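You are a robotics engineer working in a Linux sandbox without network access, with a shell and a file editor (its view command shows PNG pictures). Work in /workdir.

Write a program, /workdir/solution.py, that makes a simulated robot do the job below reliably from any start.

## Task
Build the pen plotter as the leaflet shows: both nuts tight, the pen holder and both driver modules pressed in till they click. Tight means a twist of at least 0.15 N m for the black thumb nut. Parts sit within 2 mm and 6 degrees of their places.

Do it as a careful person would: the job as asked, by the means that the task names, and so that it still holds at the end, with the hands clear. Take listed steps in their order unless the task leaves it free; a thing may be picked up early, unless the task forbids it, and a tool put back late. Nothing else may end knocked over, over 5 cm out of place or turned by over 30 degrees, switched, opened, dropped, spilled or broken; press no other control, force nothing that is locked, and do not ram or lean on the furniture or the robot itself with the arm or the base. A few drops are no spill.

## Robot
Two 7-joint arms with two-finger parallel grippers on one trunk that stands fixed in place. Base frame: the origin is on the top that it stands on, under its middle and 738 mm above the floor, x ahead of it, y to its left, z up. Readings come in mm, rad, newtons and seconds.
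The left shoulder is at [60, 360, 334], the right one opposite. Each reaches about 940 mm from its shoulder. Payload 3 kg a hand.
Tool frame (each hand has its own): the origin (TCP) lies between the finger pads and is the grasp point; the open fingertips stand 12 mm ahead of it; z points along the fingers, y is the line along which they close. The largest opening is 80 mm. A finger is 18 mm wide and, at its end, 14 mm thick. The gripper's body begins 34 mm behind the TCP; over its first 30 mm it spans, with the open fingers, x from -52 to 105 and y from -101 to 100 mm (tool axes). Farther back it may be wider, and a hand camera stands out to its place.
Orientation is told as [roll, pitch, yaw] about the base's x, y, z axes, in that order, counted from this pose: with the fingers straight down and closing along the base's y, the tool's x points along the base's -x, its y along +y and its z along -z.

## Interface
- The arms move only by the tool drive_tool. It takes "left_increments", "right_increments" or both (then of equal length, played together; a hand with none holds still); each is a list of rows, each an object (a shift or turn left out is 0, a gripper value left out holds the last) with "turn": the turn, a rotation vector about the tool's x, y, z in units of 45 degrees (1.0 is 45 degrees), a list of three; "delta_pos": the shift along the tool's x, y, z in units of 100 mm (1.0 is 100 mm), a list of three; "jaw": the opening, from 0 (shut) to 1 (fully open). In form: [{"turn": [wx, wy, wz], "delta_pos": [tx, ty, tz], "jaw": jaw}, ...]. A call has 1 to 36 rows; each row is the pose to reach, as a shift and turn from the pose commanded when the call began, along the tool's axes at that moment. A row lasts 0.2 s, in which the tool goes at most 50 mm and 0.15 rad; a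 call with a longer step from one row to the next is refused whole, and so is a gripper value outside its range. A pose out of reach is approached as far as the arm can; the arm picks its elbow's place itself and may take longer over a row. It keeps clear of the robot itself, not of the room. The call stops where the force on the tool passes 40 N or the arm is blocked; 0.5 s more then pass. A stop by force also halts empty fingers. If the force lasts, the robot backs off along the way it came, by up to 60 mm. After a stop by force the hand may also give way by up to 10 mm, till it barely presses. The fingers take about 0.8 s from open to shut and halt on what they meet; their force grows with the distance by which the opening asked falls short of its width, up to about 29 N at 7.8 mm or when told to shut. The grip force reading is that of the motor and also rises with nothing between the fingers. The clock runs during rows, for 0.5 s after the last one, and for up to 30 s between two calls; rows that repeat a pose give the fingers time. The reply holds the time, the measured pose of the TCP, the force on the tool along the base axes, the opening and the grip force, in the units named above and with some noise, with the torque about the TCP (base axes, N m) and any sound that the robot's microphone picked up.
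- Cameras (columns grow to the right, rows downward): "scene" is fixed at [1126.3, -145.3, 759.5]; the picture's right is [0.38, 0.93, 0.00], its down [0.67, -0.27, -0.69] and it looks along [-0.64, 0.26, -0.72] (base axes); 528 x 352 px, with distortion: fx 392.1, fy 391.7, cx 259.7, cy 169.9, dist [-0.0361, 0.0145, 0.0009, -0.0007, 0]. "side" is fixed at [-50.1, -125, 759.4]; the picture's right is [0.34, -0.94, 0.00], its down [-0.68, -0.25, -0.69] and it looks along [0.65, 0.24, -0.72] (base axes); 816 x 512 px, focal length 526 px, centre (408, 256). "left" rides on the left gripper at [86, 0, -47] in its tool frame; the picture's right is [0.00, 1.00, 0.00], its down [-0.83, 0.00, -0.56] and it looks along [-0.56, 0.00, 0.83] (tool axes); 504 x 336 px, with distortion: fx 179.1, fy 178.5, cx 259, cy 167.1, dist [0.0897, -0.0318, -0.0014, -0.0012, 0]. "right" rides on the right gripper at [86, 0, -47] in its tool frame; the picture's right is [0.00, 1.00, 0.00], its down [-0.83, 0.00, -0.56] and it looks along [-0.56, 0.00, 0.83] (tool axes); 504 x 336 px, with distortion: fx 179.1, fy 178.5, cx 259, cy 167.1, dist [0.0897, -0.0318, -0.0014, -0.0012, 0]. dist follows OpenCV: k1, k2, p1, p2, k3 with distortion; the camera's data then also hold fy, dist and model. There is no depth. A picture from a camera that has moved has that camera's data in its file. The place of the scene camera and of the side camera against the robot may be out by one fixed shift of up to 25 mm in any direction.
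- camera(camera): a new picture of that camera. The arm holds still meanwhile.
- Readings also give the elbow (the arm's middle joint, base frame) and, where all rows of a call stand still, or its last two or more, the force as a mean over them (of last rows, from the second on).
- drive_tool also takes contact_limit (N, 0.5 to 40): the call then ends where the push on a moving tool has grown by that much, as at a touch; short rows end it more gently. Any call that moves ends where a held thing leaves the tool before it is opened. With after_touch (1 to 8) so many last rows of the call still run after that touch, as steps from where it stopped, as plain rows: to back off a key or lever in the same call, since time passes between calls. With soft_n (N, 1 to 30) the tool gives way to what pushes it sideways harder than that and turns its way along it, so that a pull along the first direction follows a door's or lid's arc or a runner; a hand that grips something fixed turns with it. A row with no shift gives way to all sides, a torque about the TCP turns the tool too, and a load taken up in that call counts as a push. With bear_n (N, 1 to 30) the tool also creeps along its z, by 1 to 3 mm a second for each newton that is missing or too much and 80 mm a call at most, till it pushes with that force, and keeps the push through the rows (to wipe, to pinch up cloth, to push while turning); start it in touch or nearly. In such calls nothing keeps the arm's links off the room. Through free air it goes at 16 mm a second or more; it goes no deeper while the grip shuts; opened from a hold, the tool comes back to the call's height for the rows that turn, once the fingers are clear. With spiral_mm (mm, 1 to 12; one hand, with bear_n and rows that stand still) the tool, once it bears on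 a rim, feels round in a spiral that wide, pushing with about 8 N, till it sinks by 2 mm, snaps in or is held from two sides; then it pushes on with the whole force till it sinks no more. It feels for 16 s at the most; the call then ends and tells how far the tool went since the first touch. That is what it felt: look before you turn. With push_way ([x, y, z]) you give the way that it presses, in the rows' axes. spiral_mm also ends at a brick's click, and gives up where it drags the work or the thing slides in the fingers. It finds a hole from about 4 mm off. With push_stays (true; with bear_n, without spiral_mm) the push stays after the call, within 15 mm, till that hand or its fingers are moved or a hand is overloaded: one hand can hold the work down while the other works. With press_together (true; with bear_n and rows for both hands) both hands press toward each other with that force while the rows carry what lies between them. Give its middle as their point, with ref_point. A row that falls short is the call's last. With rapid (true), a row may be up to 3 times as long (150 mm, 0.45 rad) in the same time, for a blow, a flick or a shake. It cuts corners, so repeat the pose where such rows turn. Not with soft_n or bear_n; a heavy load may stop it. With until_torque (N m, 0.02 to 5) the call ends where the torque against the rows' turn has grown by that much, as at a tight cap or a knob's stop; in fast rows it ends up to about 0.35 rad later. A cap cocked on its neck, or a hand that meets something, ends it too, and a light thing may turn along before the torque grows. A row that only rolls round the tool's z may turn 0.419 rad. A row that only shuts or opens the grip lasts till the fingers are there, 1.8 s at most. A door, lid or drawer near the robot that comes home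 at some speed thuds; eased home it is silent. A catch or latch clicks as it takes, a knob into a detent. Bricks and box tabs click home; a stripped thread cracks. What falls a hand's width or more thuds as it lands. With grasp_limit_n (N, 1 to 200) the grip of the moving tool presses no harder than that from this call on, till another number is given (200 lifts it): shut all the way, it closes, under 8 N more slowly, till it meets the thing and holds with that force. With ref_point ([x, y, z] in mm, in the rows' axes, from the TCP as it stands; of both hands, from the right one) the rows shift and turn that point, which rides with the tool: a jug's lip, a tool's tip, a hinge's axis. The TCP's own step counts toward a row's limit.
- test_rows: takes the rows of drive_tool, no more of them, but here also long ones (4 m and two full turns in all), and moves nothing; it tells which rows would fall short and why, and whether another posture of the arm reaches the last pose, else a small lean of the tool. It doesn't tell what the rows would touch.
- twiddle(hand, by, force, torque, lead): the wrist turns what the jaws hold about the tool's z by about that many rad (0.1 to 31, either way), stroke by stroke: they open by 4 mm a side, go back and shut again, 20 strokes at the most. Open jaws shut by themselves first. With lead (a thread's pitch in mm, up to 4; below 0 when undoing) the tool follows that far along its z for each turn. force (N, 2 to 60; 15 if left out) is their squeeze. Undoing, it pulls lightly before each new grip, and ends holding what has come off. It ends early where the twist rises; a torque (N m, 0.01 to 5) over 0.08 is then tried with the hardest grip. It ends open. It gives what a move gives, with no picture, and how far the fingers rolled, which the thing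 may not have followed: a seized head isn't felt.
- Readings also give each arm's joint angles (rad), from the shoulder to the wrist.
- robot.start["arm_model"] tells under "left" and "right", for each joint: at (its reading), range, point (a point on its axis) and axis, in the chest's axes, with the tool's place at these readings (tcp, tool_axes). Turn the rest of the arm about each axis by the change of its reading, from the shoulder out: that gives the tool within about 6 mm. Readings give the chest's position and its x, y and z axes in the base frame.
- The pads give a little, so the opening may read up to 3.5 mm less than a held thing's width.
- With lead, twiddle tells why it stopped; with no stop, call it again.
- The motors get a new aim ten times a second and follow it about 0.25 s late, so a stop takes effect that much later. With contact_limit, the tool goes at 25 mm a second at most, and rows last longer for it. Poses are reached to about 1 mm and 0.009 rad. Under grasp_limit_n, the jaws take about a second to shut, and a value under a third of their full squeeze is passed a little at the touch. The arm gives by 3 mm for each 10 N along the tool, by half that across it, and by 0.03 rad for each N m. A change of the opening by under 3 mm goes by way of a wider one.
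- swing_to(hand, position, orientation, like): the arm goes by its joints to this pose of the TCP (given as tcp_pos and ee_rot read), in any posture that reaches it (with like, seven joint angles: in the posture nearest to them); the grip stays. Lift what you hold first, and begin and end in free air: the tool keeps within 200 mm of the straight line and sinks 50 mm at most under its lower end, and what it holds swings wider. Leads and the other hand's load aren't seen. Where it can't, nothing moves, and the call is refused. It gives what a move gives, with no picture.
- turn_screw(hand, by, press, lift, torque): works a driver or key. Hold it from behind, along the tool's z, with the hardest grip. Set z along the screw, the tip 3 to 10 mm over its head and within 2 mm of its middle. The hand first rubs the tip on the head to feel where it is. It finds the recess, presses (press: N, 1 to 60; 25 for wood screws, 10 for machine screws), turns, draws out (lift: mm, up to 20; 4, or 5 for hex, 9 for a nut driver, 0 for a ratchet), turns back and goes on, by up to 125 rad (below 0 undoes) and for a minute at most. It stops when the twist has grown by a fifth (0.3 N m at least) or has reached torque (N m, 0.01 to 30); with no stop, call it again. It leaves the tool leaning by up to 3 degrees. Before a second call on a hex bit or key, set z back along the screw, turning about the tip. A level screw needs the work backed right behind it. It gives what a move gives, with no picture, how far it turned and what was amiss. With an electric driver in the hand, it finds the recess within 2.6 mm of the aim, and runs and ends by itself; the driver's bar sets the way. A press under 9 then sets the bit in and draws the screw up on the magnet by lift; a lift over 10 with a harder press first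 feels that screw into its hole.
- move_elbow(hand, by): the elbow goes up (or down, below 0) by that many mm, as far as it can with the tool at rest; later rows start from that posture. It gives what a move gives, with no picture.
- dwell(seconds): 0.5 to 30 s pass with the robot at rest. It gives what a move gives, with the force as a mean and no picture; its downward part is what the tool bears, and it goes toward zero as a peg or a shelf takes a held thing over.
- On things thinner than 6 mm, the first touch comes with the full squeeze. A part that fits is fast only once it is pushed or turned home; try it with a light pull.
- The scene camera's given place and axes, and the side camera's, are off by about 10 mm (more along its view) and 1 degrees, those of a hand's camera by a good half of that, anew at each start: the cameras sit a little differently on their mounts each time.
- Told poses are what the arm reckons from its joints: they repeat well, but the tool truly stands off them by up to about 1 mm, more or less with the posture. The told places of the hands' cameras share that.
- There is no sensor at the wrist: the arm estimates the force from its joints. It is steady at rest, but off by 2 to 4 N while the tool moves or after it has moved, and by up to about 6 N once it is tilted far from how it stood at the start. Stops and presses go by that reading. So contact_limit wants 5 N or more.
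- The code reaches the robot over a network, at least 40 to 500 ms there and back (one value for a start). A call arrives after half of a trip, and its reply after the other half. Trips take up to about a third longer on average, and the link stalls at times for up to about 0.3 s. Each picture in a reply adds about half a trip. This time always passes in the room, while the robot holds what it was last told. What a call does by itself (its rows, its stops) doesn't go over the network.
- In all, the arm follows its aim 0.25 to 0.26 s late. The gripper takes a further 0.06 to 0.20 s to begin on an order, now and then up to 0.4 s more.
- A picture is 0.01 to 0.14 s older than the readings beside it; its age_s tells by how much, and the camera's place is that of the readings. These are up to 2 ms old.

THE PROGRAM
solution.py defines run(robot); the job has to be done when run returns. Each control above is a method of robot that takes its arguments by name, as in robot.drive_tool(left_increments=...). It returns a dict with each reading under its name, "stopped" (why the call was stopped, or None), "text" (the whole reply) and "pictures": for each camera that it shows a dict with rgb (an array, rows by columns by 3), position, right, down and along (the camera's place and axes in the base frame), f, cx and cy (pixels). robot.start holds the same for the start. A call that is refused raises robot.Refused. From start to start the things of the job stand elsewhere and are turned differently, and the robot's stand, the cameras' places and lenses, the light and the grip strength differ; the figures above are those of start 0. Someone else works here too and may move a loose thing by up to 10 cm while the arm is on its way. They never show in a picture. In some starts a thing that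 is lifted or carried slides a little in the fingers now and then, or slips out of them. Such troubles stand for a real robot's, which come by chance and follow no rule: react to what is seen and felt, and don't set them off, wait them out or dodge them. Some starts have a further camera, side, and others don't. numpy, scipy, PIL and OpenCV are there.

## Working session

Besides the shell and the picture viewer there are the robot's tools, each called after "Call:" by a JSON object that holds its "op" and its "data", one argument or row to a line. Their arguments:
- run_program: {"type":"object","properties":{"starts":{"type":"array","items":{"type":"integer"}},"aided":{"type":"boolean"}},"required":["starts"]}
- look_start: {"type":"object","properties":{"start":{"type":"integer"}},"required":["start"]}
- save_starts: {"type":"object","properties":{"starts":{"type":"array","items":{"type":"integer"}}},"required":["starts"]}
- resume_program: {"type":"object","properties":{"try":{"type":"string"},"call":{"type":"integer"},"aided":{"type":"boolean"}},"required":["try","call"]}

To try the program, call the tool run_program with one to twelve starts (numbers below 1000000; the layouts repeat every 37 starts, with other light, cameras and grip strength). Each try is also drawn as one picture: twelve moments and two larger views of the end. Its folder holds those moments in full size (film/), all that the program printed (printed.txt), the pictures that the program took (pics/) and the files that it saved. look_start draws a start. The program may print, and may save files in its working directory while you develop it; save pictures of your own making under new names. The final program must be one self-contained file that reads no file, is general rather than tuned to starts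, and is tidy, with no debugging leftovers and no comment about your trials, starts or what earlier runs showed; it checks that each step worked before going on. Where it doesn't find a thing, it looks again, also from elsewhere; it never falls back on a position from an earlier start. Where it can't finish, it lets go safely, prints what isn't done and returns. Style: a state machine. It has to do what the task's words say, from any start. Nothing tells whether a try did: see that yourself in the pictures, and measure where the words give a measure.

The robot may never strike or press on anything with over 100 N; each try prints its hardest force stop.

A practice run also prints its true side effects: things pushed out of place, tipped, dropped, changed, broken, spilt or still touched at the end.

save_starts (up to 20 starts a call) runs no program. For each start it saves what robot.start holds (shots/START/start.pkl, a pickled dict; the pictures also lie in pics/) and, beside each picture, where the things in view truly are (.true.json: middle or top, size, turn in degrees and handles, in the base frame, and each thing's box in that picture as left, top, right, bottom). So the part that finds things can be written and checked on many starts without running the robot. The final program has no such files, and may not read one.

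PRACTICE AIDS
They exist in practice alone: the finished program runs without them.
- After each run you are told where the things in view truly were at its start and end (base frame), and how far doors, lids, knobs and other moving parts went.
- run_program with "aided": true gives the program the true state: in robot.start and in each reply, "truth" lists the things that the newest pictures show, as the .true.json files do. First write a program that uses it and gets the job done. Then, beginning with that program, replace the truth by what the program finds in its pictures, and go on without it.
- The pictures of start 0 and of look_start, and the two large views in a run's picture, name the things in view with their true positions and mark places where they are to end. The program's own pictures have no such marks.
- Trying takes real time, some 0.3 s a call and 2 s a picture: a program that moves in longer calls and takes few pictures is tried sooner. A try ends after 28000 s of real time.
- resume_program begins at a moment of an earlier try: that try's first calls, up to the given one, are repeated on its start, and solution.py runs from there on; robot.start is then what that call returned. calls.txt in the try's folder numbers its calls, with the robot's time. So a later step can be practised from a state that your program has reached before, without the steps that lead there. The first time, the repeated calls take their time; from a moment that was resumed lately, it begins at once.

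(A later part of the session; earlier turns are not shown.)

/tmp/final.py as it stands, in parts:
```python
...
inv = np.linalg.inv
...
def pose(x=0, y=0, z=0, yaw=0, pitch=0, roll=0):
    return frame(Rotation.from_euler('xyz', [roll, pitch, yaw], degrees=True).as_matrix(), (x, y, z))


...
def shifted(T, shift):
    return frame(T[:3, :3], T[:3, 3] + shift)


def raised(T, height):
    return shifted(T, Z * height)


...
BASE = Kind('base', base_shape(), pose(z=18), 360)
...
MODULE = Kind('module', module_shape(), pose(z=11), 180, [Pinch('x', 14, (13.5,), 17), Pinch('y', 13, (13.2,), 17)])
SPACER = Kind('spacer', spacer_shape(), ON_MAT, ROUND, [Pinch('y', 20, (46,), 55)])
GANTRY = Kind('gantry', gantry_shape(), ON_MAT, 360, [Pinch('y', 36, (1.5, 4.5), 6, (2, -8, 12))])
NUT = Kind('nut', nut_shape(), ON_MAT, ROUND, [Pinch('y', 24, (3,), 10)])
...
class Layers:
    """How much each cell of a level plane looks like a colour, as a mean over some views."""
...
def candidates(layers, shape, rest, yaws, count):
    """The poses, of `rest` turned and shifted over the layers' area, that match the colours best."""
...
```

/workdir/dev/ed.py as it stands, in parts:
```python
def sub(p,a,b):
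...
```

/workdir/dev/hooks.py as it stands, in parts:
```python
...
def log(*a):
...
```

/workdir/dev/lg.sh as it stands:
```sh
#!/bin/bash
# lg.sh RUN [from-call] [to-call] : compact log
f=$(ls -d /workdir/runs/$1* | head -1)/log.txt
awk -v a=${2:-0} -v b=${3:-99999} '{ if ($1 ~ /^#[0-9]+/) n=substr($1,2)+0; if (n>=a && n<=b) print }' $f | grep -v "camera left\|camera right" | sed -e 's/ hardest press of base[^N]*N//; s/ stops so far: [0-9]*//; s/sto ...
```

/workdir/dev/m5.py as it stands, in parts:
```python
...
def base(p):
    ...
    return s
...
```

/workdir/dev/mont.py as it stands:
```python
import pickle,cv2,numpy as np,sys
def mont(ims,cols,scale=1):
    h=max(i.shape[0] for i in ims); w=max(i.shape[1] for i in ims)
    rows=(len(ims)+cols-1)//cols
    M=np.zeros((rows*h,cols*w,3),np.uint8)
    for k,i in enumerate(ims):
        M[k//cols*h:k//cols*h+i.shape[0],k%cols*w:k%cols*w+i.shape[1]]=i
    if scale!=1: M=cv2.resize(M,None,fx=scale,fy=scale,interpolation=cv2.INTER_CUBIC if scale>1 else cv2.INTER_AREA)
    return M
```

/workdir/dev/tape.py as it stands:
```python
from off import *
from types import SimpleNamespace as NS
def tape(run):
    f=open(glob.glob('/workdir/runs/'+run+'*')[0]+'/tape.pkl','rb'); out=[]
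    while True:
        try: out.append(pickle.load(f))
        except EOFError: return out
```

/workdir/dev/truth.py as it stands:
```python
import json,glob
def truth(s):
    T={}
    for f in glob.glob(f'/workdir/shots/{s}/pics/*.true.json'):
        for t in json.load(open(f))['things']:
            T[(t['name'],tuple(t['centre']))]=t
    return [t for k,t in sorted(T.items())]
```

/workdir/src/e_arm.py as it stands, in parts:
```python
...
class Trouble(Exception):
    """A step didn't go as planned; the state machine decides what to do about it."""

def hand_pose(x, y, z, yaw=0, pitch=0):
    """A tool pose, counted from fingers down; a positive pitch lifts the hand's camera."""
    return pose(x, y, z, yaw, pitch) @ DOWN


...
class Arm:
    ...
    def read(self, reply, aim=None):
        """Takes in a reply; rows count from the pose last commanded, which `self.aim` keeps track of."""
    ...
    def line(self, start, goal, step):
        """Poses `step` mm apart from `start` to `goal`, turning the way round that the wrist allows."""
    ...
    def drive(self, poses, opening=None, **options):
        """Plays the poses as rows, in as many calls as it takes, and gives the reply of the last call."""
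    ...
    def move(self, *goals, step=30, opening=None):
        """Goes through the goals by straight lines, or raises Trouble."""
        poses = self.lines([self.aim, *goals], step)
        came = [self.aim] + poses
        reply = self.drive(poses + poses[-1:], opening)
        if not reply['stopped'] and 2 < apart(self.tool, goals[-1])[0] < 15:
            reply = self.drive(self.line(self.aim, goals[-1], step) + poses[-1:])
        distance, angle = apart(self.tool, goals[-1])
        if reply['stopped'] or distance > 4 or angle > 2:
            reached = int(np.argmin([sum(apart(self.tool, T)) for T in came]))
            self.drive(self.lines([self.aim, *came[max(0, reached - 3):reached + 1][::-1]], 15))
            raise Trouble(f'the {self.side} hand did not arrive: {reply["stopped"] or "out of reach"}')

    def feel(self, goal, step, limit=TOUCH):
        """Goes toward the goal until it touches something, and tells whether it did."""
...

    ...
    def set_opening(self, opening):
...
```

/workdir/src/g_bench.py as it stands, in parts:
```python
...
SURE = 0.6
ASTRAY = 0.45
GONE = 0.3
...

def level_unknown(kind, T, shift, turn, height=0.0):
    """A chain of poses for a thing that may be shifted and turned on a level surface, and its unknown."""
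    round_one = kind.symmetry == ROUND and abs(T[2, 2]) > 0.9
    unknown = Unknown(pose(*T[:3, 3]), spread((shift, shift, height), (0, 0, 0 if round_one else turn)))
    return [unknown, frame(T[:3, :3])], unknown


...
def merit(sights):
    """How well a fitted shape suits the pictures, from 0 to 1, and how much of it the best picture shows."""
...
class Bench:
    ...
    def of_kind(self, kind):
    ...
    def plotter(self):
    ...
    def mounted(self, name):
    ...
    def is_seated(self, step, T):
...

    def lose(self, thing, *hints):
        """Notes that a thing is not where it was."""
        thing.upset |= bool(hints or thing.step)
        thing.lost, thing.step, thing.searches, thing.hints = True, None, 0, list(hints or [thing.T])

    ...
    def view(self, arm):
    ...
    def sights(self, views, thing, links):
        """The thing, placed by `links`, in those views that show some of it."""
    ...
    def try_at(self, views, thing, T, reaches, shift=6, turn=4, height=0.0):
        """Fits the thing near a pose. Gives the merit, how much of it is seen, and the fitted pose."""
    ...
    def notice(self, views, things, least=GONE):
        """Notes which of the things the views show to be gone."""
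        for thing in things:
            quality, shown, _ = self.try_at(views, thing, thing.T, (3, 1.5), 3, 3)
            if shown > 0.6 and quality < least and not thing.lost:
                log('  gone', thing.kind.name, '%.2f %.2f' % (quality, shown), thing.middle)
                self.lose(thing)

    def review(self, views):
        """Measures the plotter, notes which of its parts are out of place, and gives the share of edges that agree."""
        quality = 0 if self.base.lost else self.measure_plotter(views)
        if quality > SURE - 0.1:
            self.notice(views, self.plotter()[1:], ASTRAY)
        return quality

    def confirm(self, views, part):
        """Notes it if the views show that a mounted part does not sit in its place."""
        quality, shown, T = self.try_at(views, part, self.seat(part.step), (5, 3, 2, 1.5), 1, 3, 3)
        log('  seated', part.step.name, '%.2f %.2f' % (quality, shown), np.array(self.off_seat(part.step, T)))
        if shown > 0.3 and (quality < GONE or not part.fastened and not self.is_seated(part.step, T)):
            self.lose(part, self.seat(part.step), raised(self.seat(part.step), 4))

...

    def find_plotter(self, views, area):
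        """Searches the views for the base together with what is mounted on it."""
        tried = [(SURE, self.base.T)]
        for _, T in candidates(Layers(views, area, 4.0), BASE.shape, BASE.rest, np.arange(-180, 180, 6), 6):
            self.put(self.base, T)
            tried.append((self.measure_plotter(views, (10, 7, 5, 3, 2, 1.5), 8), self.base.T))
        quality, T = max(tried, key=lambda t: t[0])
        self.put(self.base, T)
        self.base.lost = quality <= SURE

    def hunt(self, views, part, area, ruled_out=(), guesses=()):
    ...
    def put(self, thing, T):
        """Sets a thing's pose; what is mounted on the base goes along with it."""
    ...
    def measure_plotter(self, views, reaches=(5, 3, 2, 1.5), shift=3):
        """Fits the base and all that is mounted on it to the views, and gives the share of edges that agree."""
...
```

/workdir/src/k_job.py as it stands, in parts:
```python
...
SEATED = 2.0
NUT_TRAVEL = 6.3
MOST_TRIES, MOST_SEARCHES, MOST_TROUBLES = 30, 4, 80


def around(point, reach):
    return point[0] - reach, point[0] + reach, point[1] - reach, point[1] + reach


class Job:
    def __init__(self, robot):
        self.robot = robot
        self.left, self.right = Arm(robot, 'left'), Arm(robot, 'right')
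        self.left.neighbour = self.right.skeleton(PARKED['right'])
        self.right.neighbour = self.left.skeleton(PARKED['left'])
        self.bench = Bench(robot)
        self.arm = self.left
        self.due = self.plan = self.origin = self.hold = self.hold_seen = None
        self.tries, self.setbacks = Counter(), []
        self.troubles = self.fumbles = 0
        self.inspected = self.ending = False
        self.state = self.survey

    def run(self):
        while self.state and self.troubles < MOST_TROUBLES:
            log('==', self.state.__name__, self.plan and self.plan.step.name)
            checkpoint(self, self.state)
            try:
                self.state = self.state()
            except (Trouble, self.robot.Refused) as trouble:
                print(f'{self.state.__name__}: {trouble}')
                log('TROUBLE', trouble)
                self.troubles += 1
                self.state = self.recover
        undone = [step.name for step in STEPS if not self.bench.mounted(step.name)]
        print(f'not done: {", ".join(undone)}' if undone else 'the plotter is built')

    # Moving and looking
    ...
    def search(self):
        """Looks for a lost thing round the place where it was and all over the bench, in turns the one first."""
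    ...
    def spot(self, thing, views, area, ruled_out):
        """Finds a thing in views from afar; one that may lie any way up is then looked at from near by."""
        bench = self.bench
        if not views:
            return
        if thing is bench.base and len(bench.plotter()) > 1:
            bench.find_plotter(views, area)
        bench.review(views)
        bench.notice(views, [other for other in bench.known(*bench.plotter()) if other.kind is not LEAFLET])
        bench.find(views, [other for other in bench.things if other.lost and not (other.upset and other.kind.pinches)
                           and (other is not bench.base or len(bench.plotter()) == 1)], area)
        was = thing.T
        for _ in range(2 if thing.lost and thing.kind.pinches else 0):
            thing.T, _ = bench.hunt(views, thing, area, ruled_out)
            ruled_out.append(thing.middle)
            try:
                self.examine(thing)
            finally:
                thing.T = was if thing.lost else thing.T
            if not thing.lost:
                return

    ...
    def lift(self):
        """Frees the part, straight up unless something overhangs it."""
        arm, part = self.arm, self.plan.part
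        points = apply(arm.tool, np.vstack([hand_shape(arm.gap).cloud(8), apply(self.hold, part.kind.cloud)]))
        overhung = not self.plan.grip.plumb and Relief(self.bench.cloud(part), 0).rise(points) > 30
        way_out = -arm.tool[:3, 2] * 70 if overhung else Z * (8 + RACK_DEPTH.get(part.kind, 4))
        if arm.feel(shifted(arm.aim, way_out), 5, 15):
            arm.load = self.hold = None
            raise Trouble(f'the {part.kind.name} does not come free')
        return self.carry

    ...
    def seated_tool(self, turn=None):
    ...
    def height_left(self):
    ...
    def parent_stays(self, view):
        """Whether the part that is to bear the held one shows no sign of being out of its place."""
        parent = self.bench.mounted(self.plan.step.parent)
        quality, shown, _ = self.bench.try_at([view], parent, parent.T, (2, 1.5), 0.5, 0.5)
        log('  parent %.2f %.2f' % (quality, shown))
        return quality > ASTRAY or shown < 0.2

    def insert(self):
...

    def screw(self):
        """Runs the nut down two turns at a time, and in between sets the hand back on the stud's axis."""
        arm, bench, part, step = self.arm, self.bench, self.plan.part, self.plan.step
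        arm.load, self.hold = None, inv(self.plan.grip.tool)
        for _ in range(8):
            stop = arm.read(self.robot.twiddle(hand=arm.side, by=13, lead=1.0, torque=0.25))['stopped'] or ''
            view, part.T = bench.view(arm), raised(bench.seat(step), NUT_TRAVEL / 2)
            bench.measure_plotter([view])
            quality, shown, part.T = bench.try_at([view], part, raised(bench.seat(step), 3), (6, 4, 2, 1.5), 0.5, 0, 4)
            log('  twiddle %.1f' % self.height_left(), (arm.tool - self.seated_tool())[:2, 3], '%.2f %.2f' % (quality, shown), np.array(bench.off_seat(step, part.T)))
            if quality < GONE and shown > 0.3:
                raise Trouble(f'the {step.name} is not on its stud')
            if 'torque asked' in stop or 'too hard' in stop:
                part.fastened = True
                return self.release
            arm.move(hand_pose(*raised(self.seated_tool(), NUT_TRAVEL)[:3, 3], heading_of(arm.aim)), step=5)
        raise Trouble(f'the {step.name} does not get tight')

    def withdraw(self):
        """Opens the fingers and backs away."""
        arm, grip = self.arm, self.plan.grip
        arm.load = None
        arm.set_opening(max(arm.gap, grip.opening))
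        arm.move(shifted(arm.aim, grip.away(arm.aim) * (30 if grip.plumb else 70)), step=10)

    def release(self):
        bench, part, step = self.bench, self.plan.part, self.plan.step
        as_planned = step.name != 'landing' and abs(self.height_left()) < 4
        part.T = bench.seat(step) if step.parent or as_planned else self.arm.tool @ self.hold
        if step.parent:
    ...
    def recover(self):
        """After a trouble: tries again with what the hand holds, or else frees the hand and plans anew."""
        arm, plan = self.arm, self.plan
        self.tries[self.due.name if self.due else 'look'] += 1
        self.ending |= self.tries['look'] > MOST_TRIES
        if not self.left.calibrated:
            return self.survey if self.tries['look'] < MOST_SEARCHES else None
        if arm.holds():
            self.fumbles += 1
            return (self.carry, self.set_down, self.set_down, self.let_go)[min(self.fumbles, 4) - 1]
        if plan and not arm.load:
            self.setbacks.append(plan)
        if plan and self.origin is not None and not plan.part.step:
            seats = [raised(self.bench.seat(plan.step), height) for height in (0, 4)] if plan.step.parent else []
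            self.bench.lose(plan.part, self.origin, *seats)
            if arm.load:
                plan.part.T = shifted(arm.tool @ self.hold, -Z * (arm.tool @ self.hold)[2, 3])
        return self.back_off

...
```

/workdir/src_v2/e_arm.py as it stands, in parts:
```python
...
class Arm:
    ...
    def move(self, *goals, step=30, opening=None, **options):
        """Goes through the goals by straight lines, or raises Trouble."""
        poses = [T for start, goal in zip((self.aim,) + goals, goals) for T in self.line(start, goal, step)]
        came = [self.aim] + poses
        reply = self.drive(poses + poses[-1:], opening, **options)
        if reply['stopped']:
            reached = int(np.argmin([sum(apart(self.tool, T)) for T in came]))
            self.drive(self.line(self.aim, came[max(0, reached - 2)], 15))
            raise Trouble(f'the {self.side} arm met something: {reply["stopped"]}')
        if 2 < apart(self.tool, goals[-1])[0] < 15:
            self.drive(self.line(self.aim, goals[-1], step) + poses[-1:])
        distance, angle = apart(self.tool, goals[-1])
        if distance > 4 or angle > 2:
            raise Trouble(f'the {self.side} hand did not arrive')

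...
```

```bash
cd /workdir; grep -n -m1 -B12 -A6 "stops so far" runs/026_start45/log.txt | cut -c1-330; dev/lg.sh 026_start42 424 436 | cut -c1-200 | grep -v elbow | head -60; dev/lg.sh 026_start45 326 330 | cut -c1-200 | head -20; grep -c . runs/026_start45/calls.txt; sed -n 269,271p runs/026_start45/calls.txt | cut -c1-300
```

```text
544-  plotter 0.87 [-0.06 -0.1   0.22] slack [ 0.    0.   -0.49]
545-  parent 0.80 0.39
546-  #206 t=373 left=3 contact_limit=8 [460.9 201.3 118.9] [  0.2   0.  -14.8] F [0.2 0.7 1.2] gap 23.0
547-     TRUE black thumb nut [461.0, 200.0, 110.0] 28.0 1 [103.0, 118.0]
548-  #207 camera left
549-     TRUE black thumb nut [461.0, 200.0, 111.0] 28.0 1 [103.0, 118.0]
550-  load 0.74 0.74 [-0. -0. -0. -0.  0.  0.] middle [460.77 201.33 110.45]
551-  plotter 0.84 [ 0.75  0.01 -0.07] slack [-0.01 -0.   -0.3 ]
552-  parent 0.77 0.39
553-  #208 t=374 left=1 contact_limit=8 [462.4 201.2 116.9] [  0.1   0.  -14.8] F [-0.4  0.4  1. ] gap 23.0
554-     TRUE black thumb nut [463.0, 201.0, 108.0] 28.0 1 [101.0, 116.0]
555-== insert left nut
556:  #209 t=376 left=9 contact_limit=8 [461.9 201.4 114.1] [  0.1   0.  -14.8] F [ 1.3  0.3 -2.3] gap 22.7 stops so far: 1, the hardest at 40 N stopped in row 5 (left hand): the force on the tool passed its limit at 40 N (the readings are from after the stop); the commanded pose is now the measured one
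557-     TRUE plotter base [550.0, 177.0, 51.0] 4.0 0 [2.0, 100.0]
558-     TRUE bed sled [551.0, 177.0, 32.0] 4.0 0 [18.0, 46.0]
559-     TRUE paper bed [546.0, 159.0, 45.0] 4.0 0 [40.0, 49.0]
560-     TRUE plotter gantry [548.0, 207.0, 92.0] 4.0 0 [82.0, 102.0]
561-     TRUE sled motor [563.0, 201.0, 35.0] 4.0 0 [26.0, 44.0]
562-     TRUE spacer tube [636.0, 212.0, 50.0] 29.0 0 [18.0, 82.0]
 plotter 0.36 [0.22 -0.11 -0.59] slack [-0.28 0.19 0.33]
 hunt nut 0.73 128 0.72 0.2 [606.2 246.33 99.1] [0. -0. 1.]
 hunt nut 0.71 124 0.71 0.2 [606.23 246.36 99.11] [0. -0. 1.]
 hunt nut 0.67 131 0.72 0.2 [606.11 246.32 99.44] [-0. -0. 1.]
 hunted nut 0.72 [606.2 246.33 99.1] lean 0 yaw 4
== choose None
plan 81 left nut right nut w 24 [0. 0. 15.] turns 341 341 from [606. 246. 107.] h-15 p-0 r0 to [625. 252. 107.] h-15 p0 r0 lean 0 -> 0
== approach right nut
 #425 t=1480 left=6 [606.3 246.4 157.2] [0. 0.2 -14.9] F [-1.5 1. -0.2] gap 79.9
 check nut 0.91 1.00 [606.11 246.56 91.85] 4.3
 #427 t=1482 left=3 [606. 246.5 134.3] [0. 0.2 -14.9] F [0.6 0. -0.8] gap 79.9
 check nut 0.80 1.00 [606.14 246.7 91.85] 4.3
 #429 t=1484 left=2 [605.8 246.5 134.4] [-0.1 -0.2 -14.9] F [0.2 1.1 -0.5] gap 34.1
== grasp right nut
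 #430 t=1486 left=7 cl=6.0 [606.3 247. 106.9] [-0.1 -0.2 -14.9] F [-0.3 -0.6 -2.1] gap 34.1
 #431 t=1487 left=1 [606.1 246.6 106.9] [-0.1 -0.2 -14.9] F [1.1 -1.6 -2.2] gap 22.9
 TRUE paper bed [517.0, 191.0, 45.0] 5.0 0 [40.0, 49.0]
 TRUE plotter gantry [519.0, 239.0, 92.0] 5.0 0 [82.0, 102.0]
 TRUE spacer tube [431.0, 232.0, 50.0] -5.0 0 [18.0, 82.0]
 TRUE black thumb nut [606.0, 247.0, 99.0] 90.0 0 [92.0, 107.0]
 TRUE driver module [605.0, 171.0, 38.0] -175.0 0 [27.0, 48.0]
 gripped 0.64 [0.86 0.4 -1.08 0.02 1.13 -0.]
== lift right nut
 #433 t=1488 left=3 cl=15 [604.2 247. 113.2] [0.1 0. -14.9] F [-4.9 -0.4 -13.1] gap 22.9
 TRUE plotter base [521.0, 210.0, 54.0] 5.0 2 [2.0, 107.0]
 TRUE bed sled [522.0, 210.0, 35.0] 5.0 2 [21.0, 50.0]
 TRUE paper bed [517.0, 191.0, 48.0] 5.0 2 [42.0, 53.0]
 TRUE plotter gantry [518.0, 240.0, 95.0] 5.0 2 [82.0, 109.0]
 TRUE sled motor [534.0, 233.0, 39.0] 5.0 2 [30.0, 48.0]
 TRUE spacer tube [431.0, 232.0, 51.0] -5.0 2 [18.0, 83.0]
 TRUE spacer tube [606.0, 246.0, 56.0] 37.0 2 [24.0, 89.0]
 TRUE controller board [592.0, 164.0, 32.0] 5.0 2 [23.0, 40.0]
 TRUE black thumb nut [429.0, 232.0, 100.0] -70.0 2 [92.0, 108.0]
 TRUE black thumb nut [604.0, 247.0, 106.0] 90.0 2 [98.0, 114.0]
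 TRUE driver module [577.0, 169.0, 43.0] 5.0 2 [32.0, 53.0]
 TRUE driver module [605.0, 171.0, 44.0] -175.0 2 [33.0, 54.0]
== carry right nut
 #434 t=1490 left=3 [626.5 252.2 131.5] [0.2 0. -15.1] F [-4.3 0.5 -12.] gap 22.9
 TRUE plotter base [548.0, 217.0, 64.0] 4.0 7 [2.0, 126.0]
 TRUE bed sled [550.0, 217.0, 45.0] 4.0 7 [28.0, 62.0]
 TRUE paper bed [543.0, 198.0, 57.0] 4.0 7 [49.0, 65.0]
 TRUE plotter gantry [541.0, 246.0, 105.0] 4.0 7 [82.0, 127.0]
 TRUE sled motor [562.0, 240.0, 50.0] 4.0 7 [40.0, 60.0]
 TRUE spacer tube [459.0, 241.0, 52.0] -6.0 7 [19.0, 85.0]
 TRUE spacer tube [633.0, 252.0, 74.0] 36.0 7 [41.0, 108.0]
 TRUE controller board [619.0, 170.0, 48.0] 4.0 7 [36.0, 59.0]
 TRUE black thumb nut [452.0, 241.0, 101.0] -71.0 7 [92.0, 110.0]
 TRUE black thumb nut [627.0, 252.0, 123.0] 89.0 7 [114.0, 132.0]
 TRUE driver module [604.0, 175.0, 57.0] 4.0 7 [46.0, 69.0]
 TRUE driver module [632.0, 177.0, 61.0] -176.0 7 [49.0, 72.0]
== align right nut
 load 0.24 0.20 [0.01 0. 0.54 0. -0. 0.] middle [626.48 252.26 123.16]
 plotter 0.23 [-0.29 0.78 -0.97] slack [0. -0.01 -0.89]
== set_down right nut
== carry landing
 #436 t=1494 left=16 [663.9 36.7 107.4] [0.1 -0.5 -30.3] F [-3. 1.9 -11.4] gap 22.9, the hardest at 40 N stopped in row 14 (left hand): the force on the tool passed its limit at 40 N (the readings are
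 TRUE plotter base [583.0, 83.0, 51.0] -49.0 0 [2.0, 100.0]
 TRUE bed sled [583.0, 83.0, 32.0] -49.0 0 [18.0, 46.0]
 TRUE paper bed [565.0, 76.0, 45.0] -49.0 0 [40.0, 49.0]
 TRUE plotter gantry [606.0, 102.0, 92.0] -49.0 0 [82.0, 102.0]
 #326 t=1436 left=24 [661.1 264. 233.1] [0. -15.1 -119.9] F [-1.2 1.1 0.5] gap 79.8, the hardest at 40 N
 elbow 19 [-0.12 0.35 0.24 1.86 0.18 1.06 -2.08]
 #328 t=1444 left=36 [632.5 214.5 239.4] [0.1 0. 0.] F [0.3 0.9 1.5] gap 79.8, the hardest at 40 N
 elbow 1 [0.23 0.23 0.02 2.02 -0.01 0.89 0.26]
 plotter 0.54 [-0.83 1.66 -0.37] slack [-0.2 -0.31 0.32]
 gone gantry 0.36 0.98 [543.97 209.48 91.9]
 gone spacer 0.33 0.99 [456.24 205.34 49.9]
 gone motor 0.17 0.82 [558.67 203.01 34.85]
 hunt nut 0.48 54 0.66 0.2 [452.89 205.64 28.88] [0. 0. -1.]
 hunt nut 0.40 44 0.68 0.2 [478.71 202.78 26.03] [0.13 0.67 0.73]
 hunt nut 0.54 30 0.58 0.2 [641.24 232.92 24.24] [0. 0. -1.]
 #330 t=1458 left=22 [437.4 179.2 140.1] [-0.1 -15.1 59.9] F [1.6 0.9 0.9] gap 79.8, the hardest at 40 N
 elbow 0 [0.39 0.01 0.1 2.65 -0.53 0.54 2.]
931
269 856.9 s twiddle
270 856.9 s camera
271 858.2 s drive_tool
```

```bash
cd /workdir; cat dev/hooks.py; cat build.sh final.sh; grep -h "  plotter " runs/026_start9/log.txt runs/026_start10/log.txt runs/025*/log.txt | awk '{print int($2*20)/20}' | sort | uniq -c
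```

```text
import os as _os, time as _time, pickle as _pickle, traceback as _tb, types as _types, sys as _sys
np.set_printoptions(precision=2, suppress=True, linewidth=200)
_LOG = open('log.txt', 'w')
_SPY = []
LIMIT = 2600
DROPS = {}
SEED = 0
_JOB = []
_DONE = set()
SEARCHES = 14
UNTIL = None
_COUNT = Counter()
def log(*a):
    print(*a, file=_LOG, flush=True)
def attitude(T):
    return '%s h%.0f p%.0f r%.0f' % (T[:3, 3].round(), heading_of(T), np.degrees(np.arctan2(T[2, 0], -T[2, 2])), np.degrees(np.arcsin(T[2, 1])))
def keep_picture(view, sights):
    if not hasattr(view, 'drawn'):
        view.drawn = cv2.resize((255 * (view.rgb / 255) ** 0.7).astype(np.uint8)[:, :, ::-1], None, fx=3, fy=3, interpolation=cv2.INTER_CUBIC)
        view.number = _SPY[0].n
    for s in sights:
        if s.view is view and len(s.points):
            for (x, y), m, st in zip(view.pixels(apply(s.to_camera(), s.points))[0], s.misfit(), s.strength):
                cv2.circle(view.drawn, (int(((x + .5) * 3 - .5) * 16), int(((y + .5) * 3 - .5) * 16)), 13, (0, 255, 0) if abs(m) < 0.8 and st > LEAST_EDGE else (0, 0, 255), -1, cv2.LINE_AA, 4)
    cv2.imwrite('fit%03d.jpg' % view.number, view.drawn[::-1, ::-1], [cv2.IMWRITE_JPEG_QUALITY, 90])
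def keep_tried(*a): pass
def _pack(o, job, seen):
    if isinstance(o, Kind): return ('K', o.name)
    if isinstance(o, Step) and o.parent: return ('S', o.name)
    if isinstance(o, ConvexHull): return ('H', o.points[o.vertices])
    if isinstance(o, Spy): return ('R',)
    if isinstance(o, Shape) or isinstance(o, View): return ('V', None)
    if isinstance(o, _types.MethodType): return ('M', o.__name__)
    if isinstance(o, (list, tuple, set)): return ('L', type(o).__name__, [_pack(x, job, seen) for x in o])
    if isinstance(o, dict): return ('D', type(o).__name__, [(_pack(k, job, seen), _pack(v, job, seen)) for k, v in o.items()])
    if type(o).__name__ in globals() and hasattr(o, '__dict__') and isinstance(globals()[type(o).__name__], type):
        if id(o) in seen: return ('I', id(o))
        seen.add(id(o)); return ('O', id(o), type(o).__name__, {k: _pack(v, job, seen) for k, v in o.__dict__.items()})
    return ('V', o)
def _unpack(p, job, made):
    t = p[0]
    if t == 'K': return next(k for k in SUPPLY if k.name == p[1])
    if t == 'S': return next(k for k in STEPS if k.name == p[1])
    if t == 'H': return ConvexHull(p[1])
    if t == 'R': return job.robot
    if t == 'M': return getattr(job, p[1])
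    if t == 'L': return {'list': list, 'tuple': tuple, 'set': set}[p[1]](_unpack(x, job, made) for x in p[2])
    if t == 'D':
        import collections
        return {'dict': dict, 'Counter': collections.Counter}[p[1]]({_unpack(k, job, made): _unpack(v, job, made) for k, v in p[2]})
    if t == 'I': return made[p[1]]
    if t == 'O':
        o = made[p[1]] = job if p[2] == 'Job' else object.__new__(globals()[p[2]])
        for k, v in p[3].items(): o.__dict__[k] = _unpack(v, job, made)
        if o is job: job.left.neighbour, job.right.neighbour = job.right.skeleton(PARKED['right']), job.left.skeleton(PARKED['left'])
        return o
    return p[1]
def checkpoint(job, state):
    _COUNT[state.__name__] += 1
    _JOB[:] = [job]
    _os.makedirs('ck', exist_ok=True)
    if _time.time() - _SPY[0].t0 > LIMIT: raise RuntimeError('development limit reached')
    _pickle.dump((state.__name__, _pack(job, job, set())), open('ck/%03d_%s.pkl' % (_SPY[0].n, state.__name__), 'wb'))
    if _COUNT['search'] > SEARCHES or job.troubles > SEARCHES or (UNTIL and UNTIL(job, state)): raise RuntimeError('development stop')
class Spy:
    def __init__(self, robot):
        self.robot, self.start, self.Refused = robot, robot.start, robot.Refused
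        self.n, self.t0, self.truth = 0, _time.time(), {}
        self.tape = open('tape.pkl', 'wb')
        self.keep('start', {}, robot.start)
        _SPY[:] = [self]
    def keep(self, name, kw, rep):
        slim = rep
        if isinstance(rep, dict):
            slim = dict(rep)
            slim['pictures'] = {c: {k: v for k, v in p.items() if k != 'rgb'} for c, p in rep.get('pictures', {}).items()}
            for t in rep.get('truth') or []:
                key = (tuple(t['centre']), t.get('yaw'), t.get('tilt'))
                if key not in self.truth.setdefault(t['name'], set()):
                    if self.n: log('     TRUE', t['name'], t['centre'], t.get('yaw'), t.get('tilt'), t.get('foot_top_z'))
                    self.truth[t['name']].add(key)
        _pickle.dump((name, kw, slim), self.tape); self.tape.flush()
    def inject(self, name, kw):
        job = _JOB and _JOB[0]
        if not (name == 'drive_tool' and job and job.state.__name__ == 'carry' and job.arm.load and job.plan.step.parent): return None
        step = job.plan.step
        if step.name in _DONE: return None
        _DONE.add(step.name)
        rnd = np.random.default_rng([SEED, STEPS.index(step), int(abs(job.bench.base.T[0, 3]) / 5)])
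        if rnd.random() > DROPS.get(step.name, DROPS.get(step.kind.name, DROPS.get('any', 0))): return None
        key = job.arm.side + '_increments'
        rows = [dict(r) for r in kw[key]]
        k = int(rnd.integers(1, len(rows)))
        rows = (rows + rows[-1:] * 3)[:k + 3]
        for r in rows[k:]: r['jaw'] = min(1, (job.arm.gap + 12) / 80)
        log('INJECT', step.name, k, len(kw[key]))
        self.robot.drive_tool(**{key: rows}); self.n += 1
        rep = dict(self.robot.drive_tool(**{key: [{'jaw': 0}]}))
        rep['stopped'] = 'the held thing left the tool'
        return rep
    def __getattr__(self, name):
        def call(**kw):
            self.n += 1
            if self.n > 1500 or _time.time() - self.t0 > LIMIT: raise RuntimeError('development limit reached')
            brief = ' '.join('%s=%s' % (k.replace('_increments', ''), len(v) if k.endswith('increments') else np.round(v, 2).tolist() if isinstance(v, (list, float)) else v) for k, v in kw.items())
            try:
                rep = self.inject(name, kw) or getattr(self.robot, name)(**kw)
            except self.Refused as e:
                log('  #%d %s %s REFUSED %s' % (self.n, name, brief, e)); self.keep(name, kw, str(e)); raise
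            side = kw.get('hand') or ('right' if 'right_increments' in kw else 'left')
            extra = [l for l in rep['text'].split('\n') if not l.startswith(('left_', 'right_', 'chest', 'time', 'left joints', 'right joints', 'taken', 'truth'))]
            if name == 'camera':
                log('  #%d camera %s' % (self.n, kw['camera']))
            elif side + '_tcp_pos' in rep:
                log('  #%d t=%.0f %s' % (self.n, rep['time'], brief if name == 'drive_tool' else name + ' ' + brief), np.array(rep[side + '_tcp_pos']), np.degrees(rep[side + '_ee_rot']).round(1), 'F', np.array(rep[side + '_ft_force']), 'gap', rep[side + '_finger_gap'], *extra)
            else:
                log('  #%d %s' % (self.n, name), *extra)
            self.keep(name, kw, rep)
            return rep
        return call
def _no_screw(self):
    self.arm.load, self.plan.part.fastened = None, True
    self.hold = raised(np.eye(4), 0) @ self.hold
    if self.height_left() > 7.5: raise Trouble('nut sits high')
    return self.release
_no_screw.__name__ = 'screw'
_run = run
def run(robot):
    spy = Spy(robot)
    try:
        import signal
        def late(*a): raise RuntimeError('development alarm')
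        signal.signal(signal.SIGALRM, late); signal.alarm(LIMIT + 200)
    except Exception as e:
        log('no alarm', e)
    try:
        if RESUME:
            name, packed = _pickle.load(open(RESUME, 'rb'))
            spy.n = int(_os.path.basename(RESUME)[:3])
            spy.start = _pickle.load(open('/workdir/shots/0/start.pkl', 'rb'))
            job = Job(spy); _unpack(packed, job, {})
            job.state = getattr(job, name)
            job.run()
        else:
            _run(spy)
    except Exception:
        log(_tb.format_exc()); print(_tb.format_exc()[-400:] if 'development' not in _tb.format_exc()[-60:] else 'dev stop')
    log('real time %.0f cpu %.0f' % (_time.time() - spy.t0, _time.process_time()))
def skip_screwing():
    Job.screw = _no_screw
    old = Bench.notice
    Bench.notice = lambda self, views, things, least=GONE: old(self, views, [t for t in things if not (t.kind is NUT and t.step)], least)
#!/bin/bash
# usage: build.sh [checkpoint]  -> development build
cd /workdir; cat src/*.py dev/hooks.py > solution.py; echo "RESUME = '$1'" >> solution.py; python3 -m py_compile solution.py
#!/bin/bash
# final.sh OUT : the program without development lines
cat /workdir/src/*.py | grep -v '^ *\(log\|keep_picture\|checkpoint\)(' | python3 -c "
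import sys; sys.stdout.write(sys.stdin.read().rstrip() + '\n')" > $1
python3 -c "import ast,sys; ast.parse(open('$1').read())"
awk 'length > 120 {print FILENAME": "FNR": "length}' $1
      2 0.65
      9 0.7
     29 0.75
     73 0.8
    144 0.85
     72 0.9
      1 0.95
```

```bash
cd /workdir; python3 - <<'EOF'
import re,glob
for f in sorted(glob.glob('runs/026_start[91]*/log.txt')+glob.glob('runs/025*/log.txt')):
    L=open(f).read().split('\n')
    out=[]
    for i,l in enumerate(L):
        if l.startswith('== lift'):
            for m in L[i+1:i+3]:
                g=re.search(r'F \[\s*(\S+)\s+(\S+)\s+(\S+?)\s*\]',m)
                if g:
                    out.append('%s:%s'%(l[8:14],g.group(3))); break
    print(f[5:17],' '.join(out))
EOF
cat dev/ed.py dev/state.py; sed -n 1,40p dev/hv.py
```

```text
025_start13/ sled:-1.1 sled m:-3.4 sled m:-2.7 paper :-2.3 paper :-2.5 contro:-1.5 right :-1.2 landin:-4.1 landin:-2.9 right :-1.6 left m:-1.7 left s:-2.2 left s:-0.1 right :-1.2 gantry:-2.5 gantry:-3.3 left n:-0.6 stopov:-0.2 right :-2.5 gantry:-1. pen ho:-1.1 pen ho:-1.4 pen:-1.4 landin:-1.9 landin:-2.4 pen:-0.8
025_start14/ sled:-2.8 sled m:-3.4 paper :-2.8 paper :-2.3 contro:-3.3 right :-1.9 left m:-1.2 left m:-2.7 left s:-2.1 landin:-1.3 left s:-1.9 right :-2. gantry:-3.1 landin:-3.6 paper :-1.9 landin:-6.8 landin:-3.2 gantry:-3.8 left n:-2.5 stopov:-4.1 right :-2.9 stopov:-1.9 right :-2.3 gantry:-2.5 pen ho:-3.6 pen:-2.2
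025_start15/ sled:-0.1 sled m:-0.1 paper :-0.1 contro:1.4 right :3.1 left m:0.3 left s:1.4 right :1.9 gantry:0.1 stopov:1.3 left n:0.9 stopov:-1.8 right :-0.3 right :-0.2 stopov:1.6 stopov:1.9 stopov:0.5 stopov:1.8 stopov:0.8 stopov:0.4 stopov:1.5 stopov:1.7 stopov:2.1 stopov:1.7 stopov:1.7 stopov:1. stopov:2.4 stopov:1.1 stopov:1.7 stopov:1.1 stopov:0.9 stopov:1.4 stopov:1.3 stopov:1.1 stopov:0.8 stopov:1.8 stopov:1.6 stopov:1.2 stopov:0.7 stopov:0.4
025_start16/ sled:-1.8 sled m:-2.4 paper :-1.9 contro:-0.6 right :-1.9 left m:-1.3 left s:-2.3 right :-0.7 gantry:-2.3 landin:-2.7 gantry:-1.6 left n:-1.6 stopov:-1.4 right :-2.2 gantry:-2.2 gantry:-0.7 pen ho:-3.4 landin:-1.8 pen ho:-1.7 pen:0.
026_start10/ sled:1.9 sled m:1.2 paper :1.9 contro:1.6 right :-0.1 left m:2.3 left s:3. right :1.8 gantry:0.4 stopov:1.3 left n:0.6 stopov:1.6 right :0.8 gantry:0.9 pen ho:0.5 pen:0.6
026_start9/l sled:-1.6 sled m:-1.2 paper :-2.5 contro:-2.9 right :-3. left m:-2.4 left s:-2.9 right :-3.6 gantry:-3.6 left n:-1.9 stopov:-3.1 right :-1.7 gantry:-2.7 gantry:-2.3 pen ho:-2.5 pen:-3.1
def sub(p,a,b):
    p='/workdir/src/'+p; s=open(p).read(); assert s.count(a)==1,(p,s.count(a),a); open(p,'w').write(s.replace(a,b))
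from tape import *
import types as _types
H=open('/workdir/dev/hooks.py').read(); exec(H[H.index('def _unpack'):H.index('def checkpoint')])
def keep_picture(*a): pass
def checkpoint(*a): pass
def load(ck,start=0):
    name,packed=pickle.load(open(ck,'rb'))
    job=Job(NS(start=pickle.load(open('/workdir/shots/%d/start.pkl'%start,'rb')),Refused=KeyError)); _unpack(packed,job,{})
    if isinstance(job.bench.mat,np.ndarray): job.bench.mat=ConvexHull(job.bench.mat.reshape(-1,2))
    return job
def views_of(job,files,gap=80):
    job.left.gap=gap
    return [job.bench.as_view(picture(f),job.left) for f in files]
# hv.py near|far CASE... : verbose hunts
from hr import *
import state,tape as _t
for name,job,thing,files,truth,area in all_cases(sys.argv[1],sorted({o.split('@')[0] for o in sys.argv[2:]})):
    if name not in sys.argv[2:]: continue
    views=views_of(job,files)
    if sys.argv[1]=='near' and norm(job.bench.base.middle-truth['centre'])<200: job.bench.measure_plotter(views)
    G=type(job.bench).hunt.__globals__; G['log']=print
    print(name,truth['centre'],truth['tilt'],truth['yaw'],[f.split('/')[-1] for f in files])
    T,q=job.bench.hunt(views,thing,area); G['log']=lambda *a:0
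    ss=job.bench.sights(views,thing,[T]); [s.match(1.5) for s in ss]
    ims=[]
    for v in views:
        u,w=v.project(apply(T,[thing.kind.middle]))[0][0].astype(int); h=70
        im=draw(v,ss,3,(u-h,w-h,u+h,w+h)); ims.append(cv2.resize(im,(420,420)))
    cv2.imwrite('/workdir/v/see.png',mont(ims,3))
```

```bash
cd /workdir; cp -r src src_026; cd dev; cat > /tmp/e1.py <<'EOF'
import sys; sys.path.insert(0,'/workdir/dev')
from ed import sub
s=open('/workdir/src/k_job.py').read()
a=s.index('    def screw(self):'); b=s.index('    def withdraw(self):')
s=s[:a]+'''    def screw(self):
        """Runs the nut down by two turns, with the fingertips high enough to clear the gantry all the way round."""
        arm = self.arm
        arm.load, self.hold = None, inv(self.plan.grip.tool)
        if self.height_left() < NUT_TRAVEL - 1.5:
            arm.set_opening(self.plan.grip.opening)
            arm.move(raised(self.seated_tool(), NUT_TRAVEL), step=10)
        arm.read(self.robot.twiddle(hand=arm.side, by=13, lead=1.0, torque=NUT_TORQUE))
        self.bench.measure_plotter([self.bench.view(arm)])
        return self.tighten

    def tighten(self):
        """Twists the nut with the hardest grip, to feel whether it is tight."""
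        arm, plan = self.arm, self.plan
        arm.move(raised(self.seated_tool(), NUT_TRAVEL - 2) @ pose(yaw=-NUT_STROKE / 2), step=21)
        arm.set_opening(0)
        if not -4 < arm.gap - plan.grip.width < 2.5:
            raise Trouble(f'the {plan.step.name} is not on its stud')
        twisted = arm.drive(arm.line(arm.aim, arm.aim @ pose(yaw=NUT_STROKE), 9), until_torque=NUT_TORQUE)
        log('  twisted', twisted['stopped'], twisted[arm.side + '_wrist_torque'], self.robot.dwell(seconds=0.5)[arm.side + '_wrist_torque'], self.height_left())
        if 'torque' in (twisted['stopped'] or ''):
            plan.part.fastened = True
            return self.release
        self.tries[plan.step.name] += 1
        if self.tries[plan.step.name] > MOST_TRIES:
            raise Trouble(f'the {plan.step.name} does not get tight')
        return self.screw

'''+s[b:]
open('/workdir/src/k_job.py','w').write(s)
sub('k_job.py','NUT_TRAVEL = 6.3\n','NUT_TRAVEL, NUT_STROKE, NUT_TORQUE = 6.3, 50, 0.25\n')
sub('k_job.py','if arm.feel(shifted(arm.aim, way_out), 5, 15):','if arm.feel(shifted(arm.aim, way_out), 5, 10):')
sub('k_job.py','''        parent = self.bench.mounted(self.plan.step.parent)
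        quality, shown, _ = self.bench.try_at([view], parent, parent.T, (2, 1.5), 0.5, 0.5)
        log('  parent %.2f %.2f' % (quality, shown))
        return quality > ASTRAY or shown < 0.2
''','''        parent = self.bench.mounted(self.plan.step.parent)
        quality, shown, _ = self.bench.try_at([view], parent, parent.T, (2, 1.5), 0.5, 0.5)
        log('  parent %.2f %.2f' % (quality, shown))
        return quality > ASTRAY or shown < 0.2 or self.bench.is_captive(parent)
''')
sub('k_job.py','''                self.troubles += 1
                self.state = self.recover
''','''                self.troubles += 1
                self.knocks += isinstance(trouble, Knock)
                self.fumbles += isinstance(trouble, Knock)
                self.state = self.recover
''')
sub('k_job.py','self.troubles = self.fumbles = 0','self.troubles = self.knocks = self.fumbles = 0')
sub('k_job.py',"self.ending |= self.tries['look'] > MOST_TRIES\n","self.ending |= self.tries['look'] > MOST_TRIES or self.knocks > MOST_KNOCKS\n")
sub('k_job.py','MOST_TRIES, MOST_SEARCHES, MOST_TROUBLES = 30, 4, 80','MOST_TRIES, MOST_SEARCHES, MOST_KNOCKS, MOST_TROUBLES = 30, 4, 4, 80')
sub('k_job.py','''        if thing is bench.base and len(bench.plotter()) > 1:
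            bench.find_plotter(views, area)
''','''        if thing is bench.base and len(bench.plotter()) > 1:
            bench.find_plotter(views, area, SURE)
''')
sub('e_arm.py','''def hand_pose(''','''class Knock(Trouble):
    """The hand ran into something."""


def hand_pose(''')
sub('e_arm.py','''            raise Trouble(f'the {self.side} hand did not arrive: {reply["stopped"] or "out of reach"}')
''','''            if reply['stopped']:
                raise Knock(f'the {self.side} hand was {reply["stopped"]}')
            raise Trouble(f'the {self.side} hand did not arrive')
''')
sub('g_bench.py','''    def lose(self, thing, *hints):''','''    def is_captive(self, thing):
        """Whether it is a mounted part that can't come off by itself: clicked into a socket, or held by a nut."""
        bolted = thing.kind in (NUT, GANTRY, SPACER) and any(nut.step for nut in self.of_kind(NUT))
        return bool(thing.step) and (bolted or thing.kind is MODULE)

    def lose(self, thing, *hints):''')
sub('g_bench.py','''            if shown > 0.6 and quality < least and not thing.lost:''','''            if shown > 0.6 and quality < least and not thing.lost and not self.is_captive(thing):''')
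sub('g_bench.py','''        if shown > 0.3 and (quality < GONE or not part.fastened and not self.is_seated(part.step, T)):
''','''        amiss = quality < GONE or not part.fastened and not self.is_seated(part.step, T)
        if amiss and shown > 0.3 and not self.is_captive(part):
''')
sub('g_bench.py','''        quality = 0 if self.base.lost else self.measure_plotter(views)
        if quality > SURE - 0.1:
''','''        if self.base.lost:
            return 0
        quality = self.measure_plotter(views)
        if quality < SURE + 0.1 and merit(self.sights(views, self.base, [self.base.T]))[1] > 0.25:
            quality = self.find_plotter(views, around(self.base.middle, 150), max(SURE, quality) + 0.05) or quality
        if quality > SURE - 0.1:
''')
sub('g_bench.py','''    def find_plotter(self, views, area):
        """Searches the views for the base together with what is mounted on it."""
        tried = [(SURE, self.base.T)]
        for _, T in candidates(Layers(views, area, 4.0), BASE.shape, BASE.rest, np.arange(-180, 180, 6), 6):
            self.put(self.base, T)
            tried.append((self.measure_plotter(views, (10, 7, 5, 3, 2, 1.5), 8), self.base.T))
        quality, T = max(tried, key=lambda t: t[0])
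        self.put(self.base, T)
        self.base.lost = quality <= SURE
''','''    def find_plotter(self, views, area, least):
        """Searches the views for the base with all that is on it. Gives the share of edges that agree, if found."""
        was, lost, tried = self.base.T, self.base.lost, []
        proposals = candidates(Layers(views, area, 4.0), BASE.shape, BASE.rest, np.arange(-180, 180, 6), 4)
        nearby = [shifted(was, (x, y, 0)) for x, y in ((12, 0), (-12, 0), (0, 12), (0, -12))]
        for start in [T for _, T in proposals] + nearby:
            self.put(self.base, start)
            tried.append((self.measure_plotter(views, (10, 7, 5, 3, 2, 1.5), 8), self.base.T))
        quality, T = max(tried, key=lambda t: t[0])
        self.put(self.base, T if quality > least else was)
        self.base.lost = lost and quality <= least
        return quality if quality > least else None
''')
sub('k_job.py','''def around(point, reach):
    return point[0] - reach, point[0] + reach, point[1] - reach, point[1] + reach


''','')
sub('g_bench.py','''def level_unknown(''','''def around(point, reach):
    return point[0] - reach, point[0] + reach, point[1] - reach, point[1] + reach


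def level_unknown(''')
EOF
python3 /tmp/e1.py; cd ..; cat dev/tape.py | head -40; ls runs/026_start45/ck | sed -n '/^26[0-9]/p;/^32/p'; ls runs/026_start42/ck | sed -n '/^41/p;/^42/p';  ls runs/026_start45/pics | sed -n '/^32/p'; ls runs/026_start42/pics | sed -n '/^41/p;/^42/p'
```

```text
from off import *
from types import SimpleNamespace as NS
def tape(run):
    f=open(glob.glob('/workdir/runs/'+run+'*')[0]+'/tape.pkl','rb'); out=[]
    while True:
        try: out.append(pickle.load(f))
        except EOFError: return out
260_lift.pkl
261_carry.pkl
262_align.pkl
266_insert.pkl
268_screw.pkl
320_back_off.pkl
320_recover.pkl
322_choose.pkl
322_search.pkl
410_back_off.pkl
410_recover.pkl
412_choose.pkl
412_search.pkl
424_approach.pkl
424_choose.pkl
429_grasp.pkl
322_left.json
322_left.png
326_left.json
326_left.png
410_left.json
410_left.png
412_left.json
412_left.png
414_left.json
414_left.png
417_left.json
417_left.png
419_left.json
419_left.png
421_left.json
421_left.png
424_left.json
424_left.png
426_left.json
426_left.png
```

```bash
cd /workdir/dev; head -20 off.py; grep -n "camera left" ../runs/026_start45/log.txt | awk '{print $2}' | tr '\n' ' ' | cut -c1-900; echo; ls ../runs/026_start45/pics | wc -l; ls ../runs/026_start45/pics | grep png | tr '\n' ' ' | cut -c1-2000; grep -n "camera left" ../runs/026_start42/log.txt | awk '{print $2}' | tr '\n' ' ' | cut -c500-1200
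```

```text
import sys,pickle,glob,os,json,time; sys.path.insert(0,'/workdir/dev')
SRC=''.join(open(f).read() for f in sorted(glob.glob('/workdir/src/*.py')))
exec(compile(SRC,'SRC','exec'))
from mont import mont
from truth import truth
np.set_printoptions(precision=2,suppress=True,linewidth=170)
def picture(f):
    p=json.load(open(f[:-4]+'.json')); p['rgb']=cv2.imread(f)[:,:,::-1]; return p
def mkview(f,mount,gap=80,slack=(0.4,0.06)):
    v=View(picture(f)); v.name=f
    v.tool=v.told@inv(CAMERA); v.slack=Unknown(np.eye(4),spread(*slack))
    v.links=[v.tool,v.slack,CAMERA,mount]; v.blockers=[(hand_shape(gap),[v.tool,v.slack])]
    return v
def draw(v,sights,sc=3,box=None):
    im=cv2.resize((255*(v.rgb/255)**0.7).astype(np.uint8)[:,:,::-1],None,fx=sc,fy=sc,interpolation=cv2.INTER_CUBIC)
    for s in sights:
        if s.view is not v or not len(s.points): continue
        uv=v.pixels(apply(s.to_camera(),s.points))[0]; m=s.misfit()
        for (x,y),mm,st in zip(uv,m,s.strength):
            col=(0,255,0) if abs(mm)<0.8 and st>LEAST_EDGE else (0,0,255)
#4 #6 #8 #10 #13 #16 #18 #20 #22 #26 #29 #31 #38 #40 #42 #46 #49 #51 #57 #59 #61 #65 #68 #70 #75 #77 #79 #83 #86 #88 #93 #95 #97 #101 #105 #107 #115 #118 #120 #124 #127 #129 #137 #139 #141 #145 #148 #150 #156 #158 #160 #164 #167 #169 #175 #177 #179 #183 #186 #188 #194 #196 #198 #202 #205 #207 #212 #215 #218 #221 #224 #227 #230 #233 #236 #238 #242 #246 #254 #256 #260 #263 #265 #270 #273 #276 #279 #282 #285 #288 #291 #297 #299 #301 #303 #305 #307 #311 #313 #317 #320 #325 #327 #329 #331 #333 #336 #338 #340 #342 #344 #346 #348 #350 #352 #354 #356 #358 #360 #363 #366 #368 #371 #373 #376 #379 #382 #384 #386 #388 #391 #393 #395 #398 #400 #403 #405 #407 #409 #411 #413 #415 #419 #422 #424 #426 #428 #430 #432 #435 #437 #439 #441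 #443 #445 #448 #450 #452 #455 #457 #459 #461 #464 #467 #470 #472 #476 #478 #480 #482 #484 #487 #489 #491 #494 #499 #501 #503 #505 #507 #509 #511 #513 #515 #518 #521 #524 #

686
000_left.png 000_right.png 000_scene.png 000_side.png 005_left.png 008_left.png 010_left.png 013_left.png 017_left.png 021_left.png 024_left.png 027_left.png 029_left.png 034_left.png 038_left.png 040_left.png 048_left.png 051_left.png 053_left.png 058_left.png 062_left.png 064_left.png 071_left.png 074_left.png 076_left.png 080_left.png 084_left.png 086_left.png 092_left.png 095_left.png 097_left.png 101_left.png 105_left.png 107_left.png 112_left.png 115_left.png 117_left.png 121_left.png 126_left.png 128_left.png 137_left.png 141_left.png 143_left.png 147_left.png 150_left.png 153_left.png 161_left.png 164_left.png 166_left.png 170_left.png 173_left.png 175_left.png 182_left.png 185_left.png 187_left.png 191_left.png 194_left.png 196_left.png 203_left.png 205_left.png 207_left.png 212_left.png 215_left.png 217_left.png 223_left.png 226_left.png 228_left.png 232_left.png 235_left.png 237_left.png 244_left.png 248_left.png 252_left.png 256_left.png 260_left.png 264_left.png 267_left.png 270_left.png 274_left.png 276_left.png 280_left.png 284_left.png 292_left.png 294_left.png 298_left.png 302_left.png 304_left.png 310_left.png 314_left.png 318_left.png 322_left.png 326_left.png 330_left.png 334_left.png 337_left.png 344_left.png 346_left.png 348_left.png 350_left.png 352_left.png 354_left.png 358_left.png 361_left.png 365_left.png 368_left.png 374_left.png 376_left.png 378_left.png 380_left.png 382_left.png 385_left.png 387_left.png 389_left.png 392_left.png 394_left.png 396_left.png 398_left.png 400_left.png 402_left.png 404_left.png 406_left.png 408_left.png 410_left.png 414_left.png 417_left.png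 419_left.png 422_left.png 424_left.png 427_left.png 430_left.png 433_left.png 436_left.png 438_left.png 440_left.png 443_left.png 445_left.png 447_left.png 450_left.png 452_left.png 455_left.png 457_left.png 459_left.png 462_left.png 464_left.png 466_left.png 468_left.png 472_left.png 475_left.png 477_left.png 479_left.png 481_left.png 483_left.png 485_left.png 489_left.
325 #329 #336 #338 #342 #345 #347 #352 #355 #358 #362 #364 #366 #369 #371 #373 #375 #377 #381 #384 #388 #390 #392 #395 #397 #399 #401 #403 #407 #410 #414 #416 #418 #420 #422 #424 #426 #428 #432 #435 #448 #450 #452 #454 #457 #459 #462 #464 #466 #470 #472 #476 #479 #482 #486 #488 #490 #492 #494 #496 #498 #500 #504 #508 #521 #523 #525 #528 #530 #540 #543 #546 #549 #553 #555 #559 #562 #566 #568 #570 #573 #575 #578 #580 #582 #586 #592 #594 #596 #598 #601 #609 #612 #614 #616 #618 #621 #623 #625 #627 #629 #632 #634 #638 #642 
```

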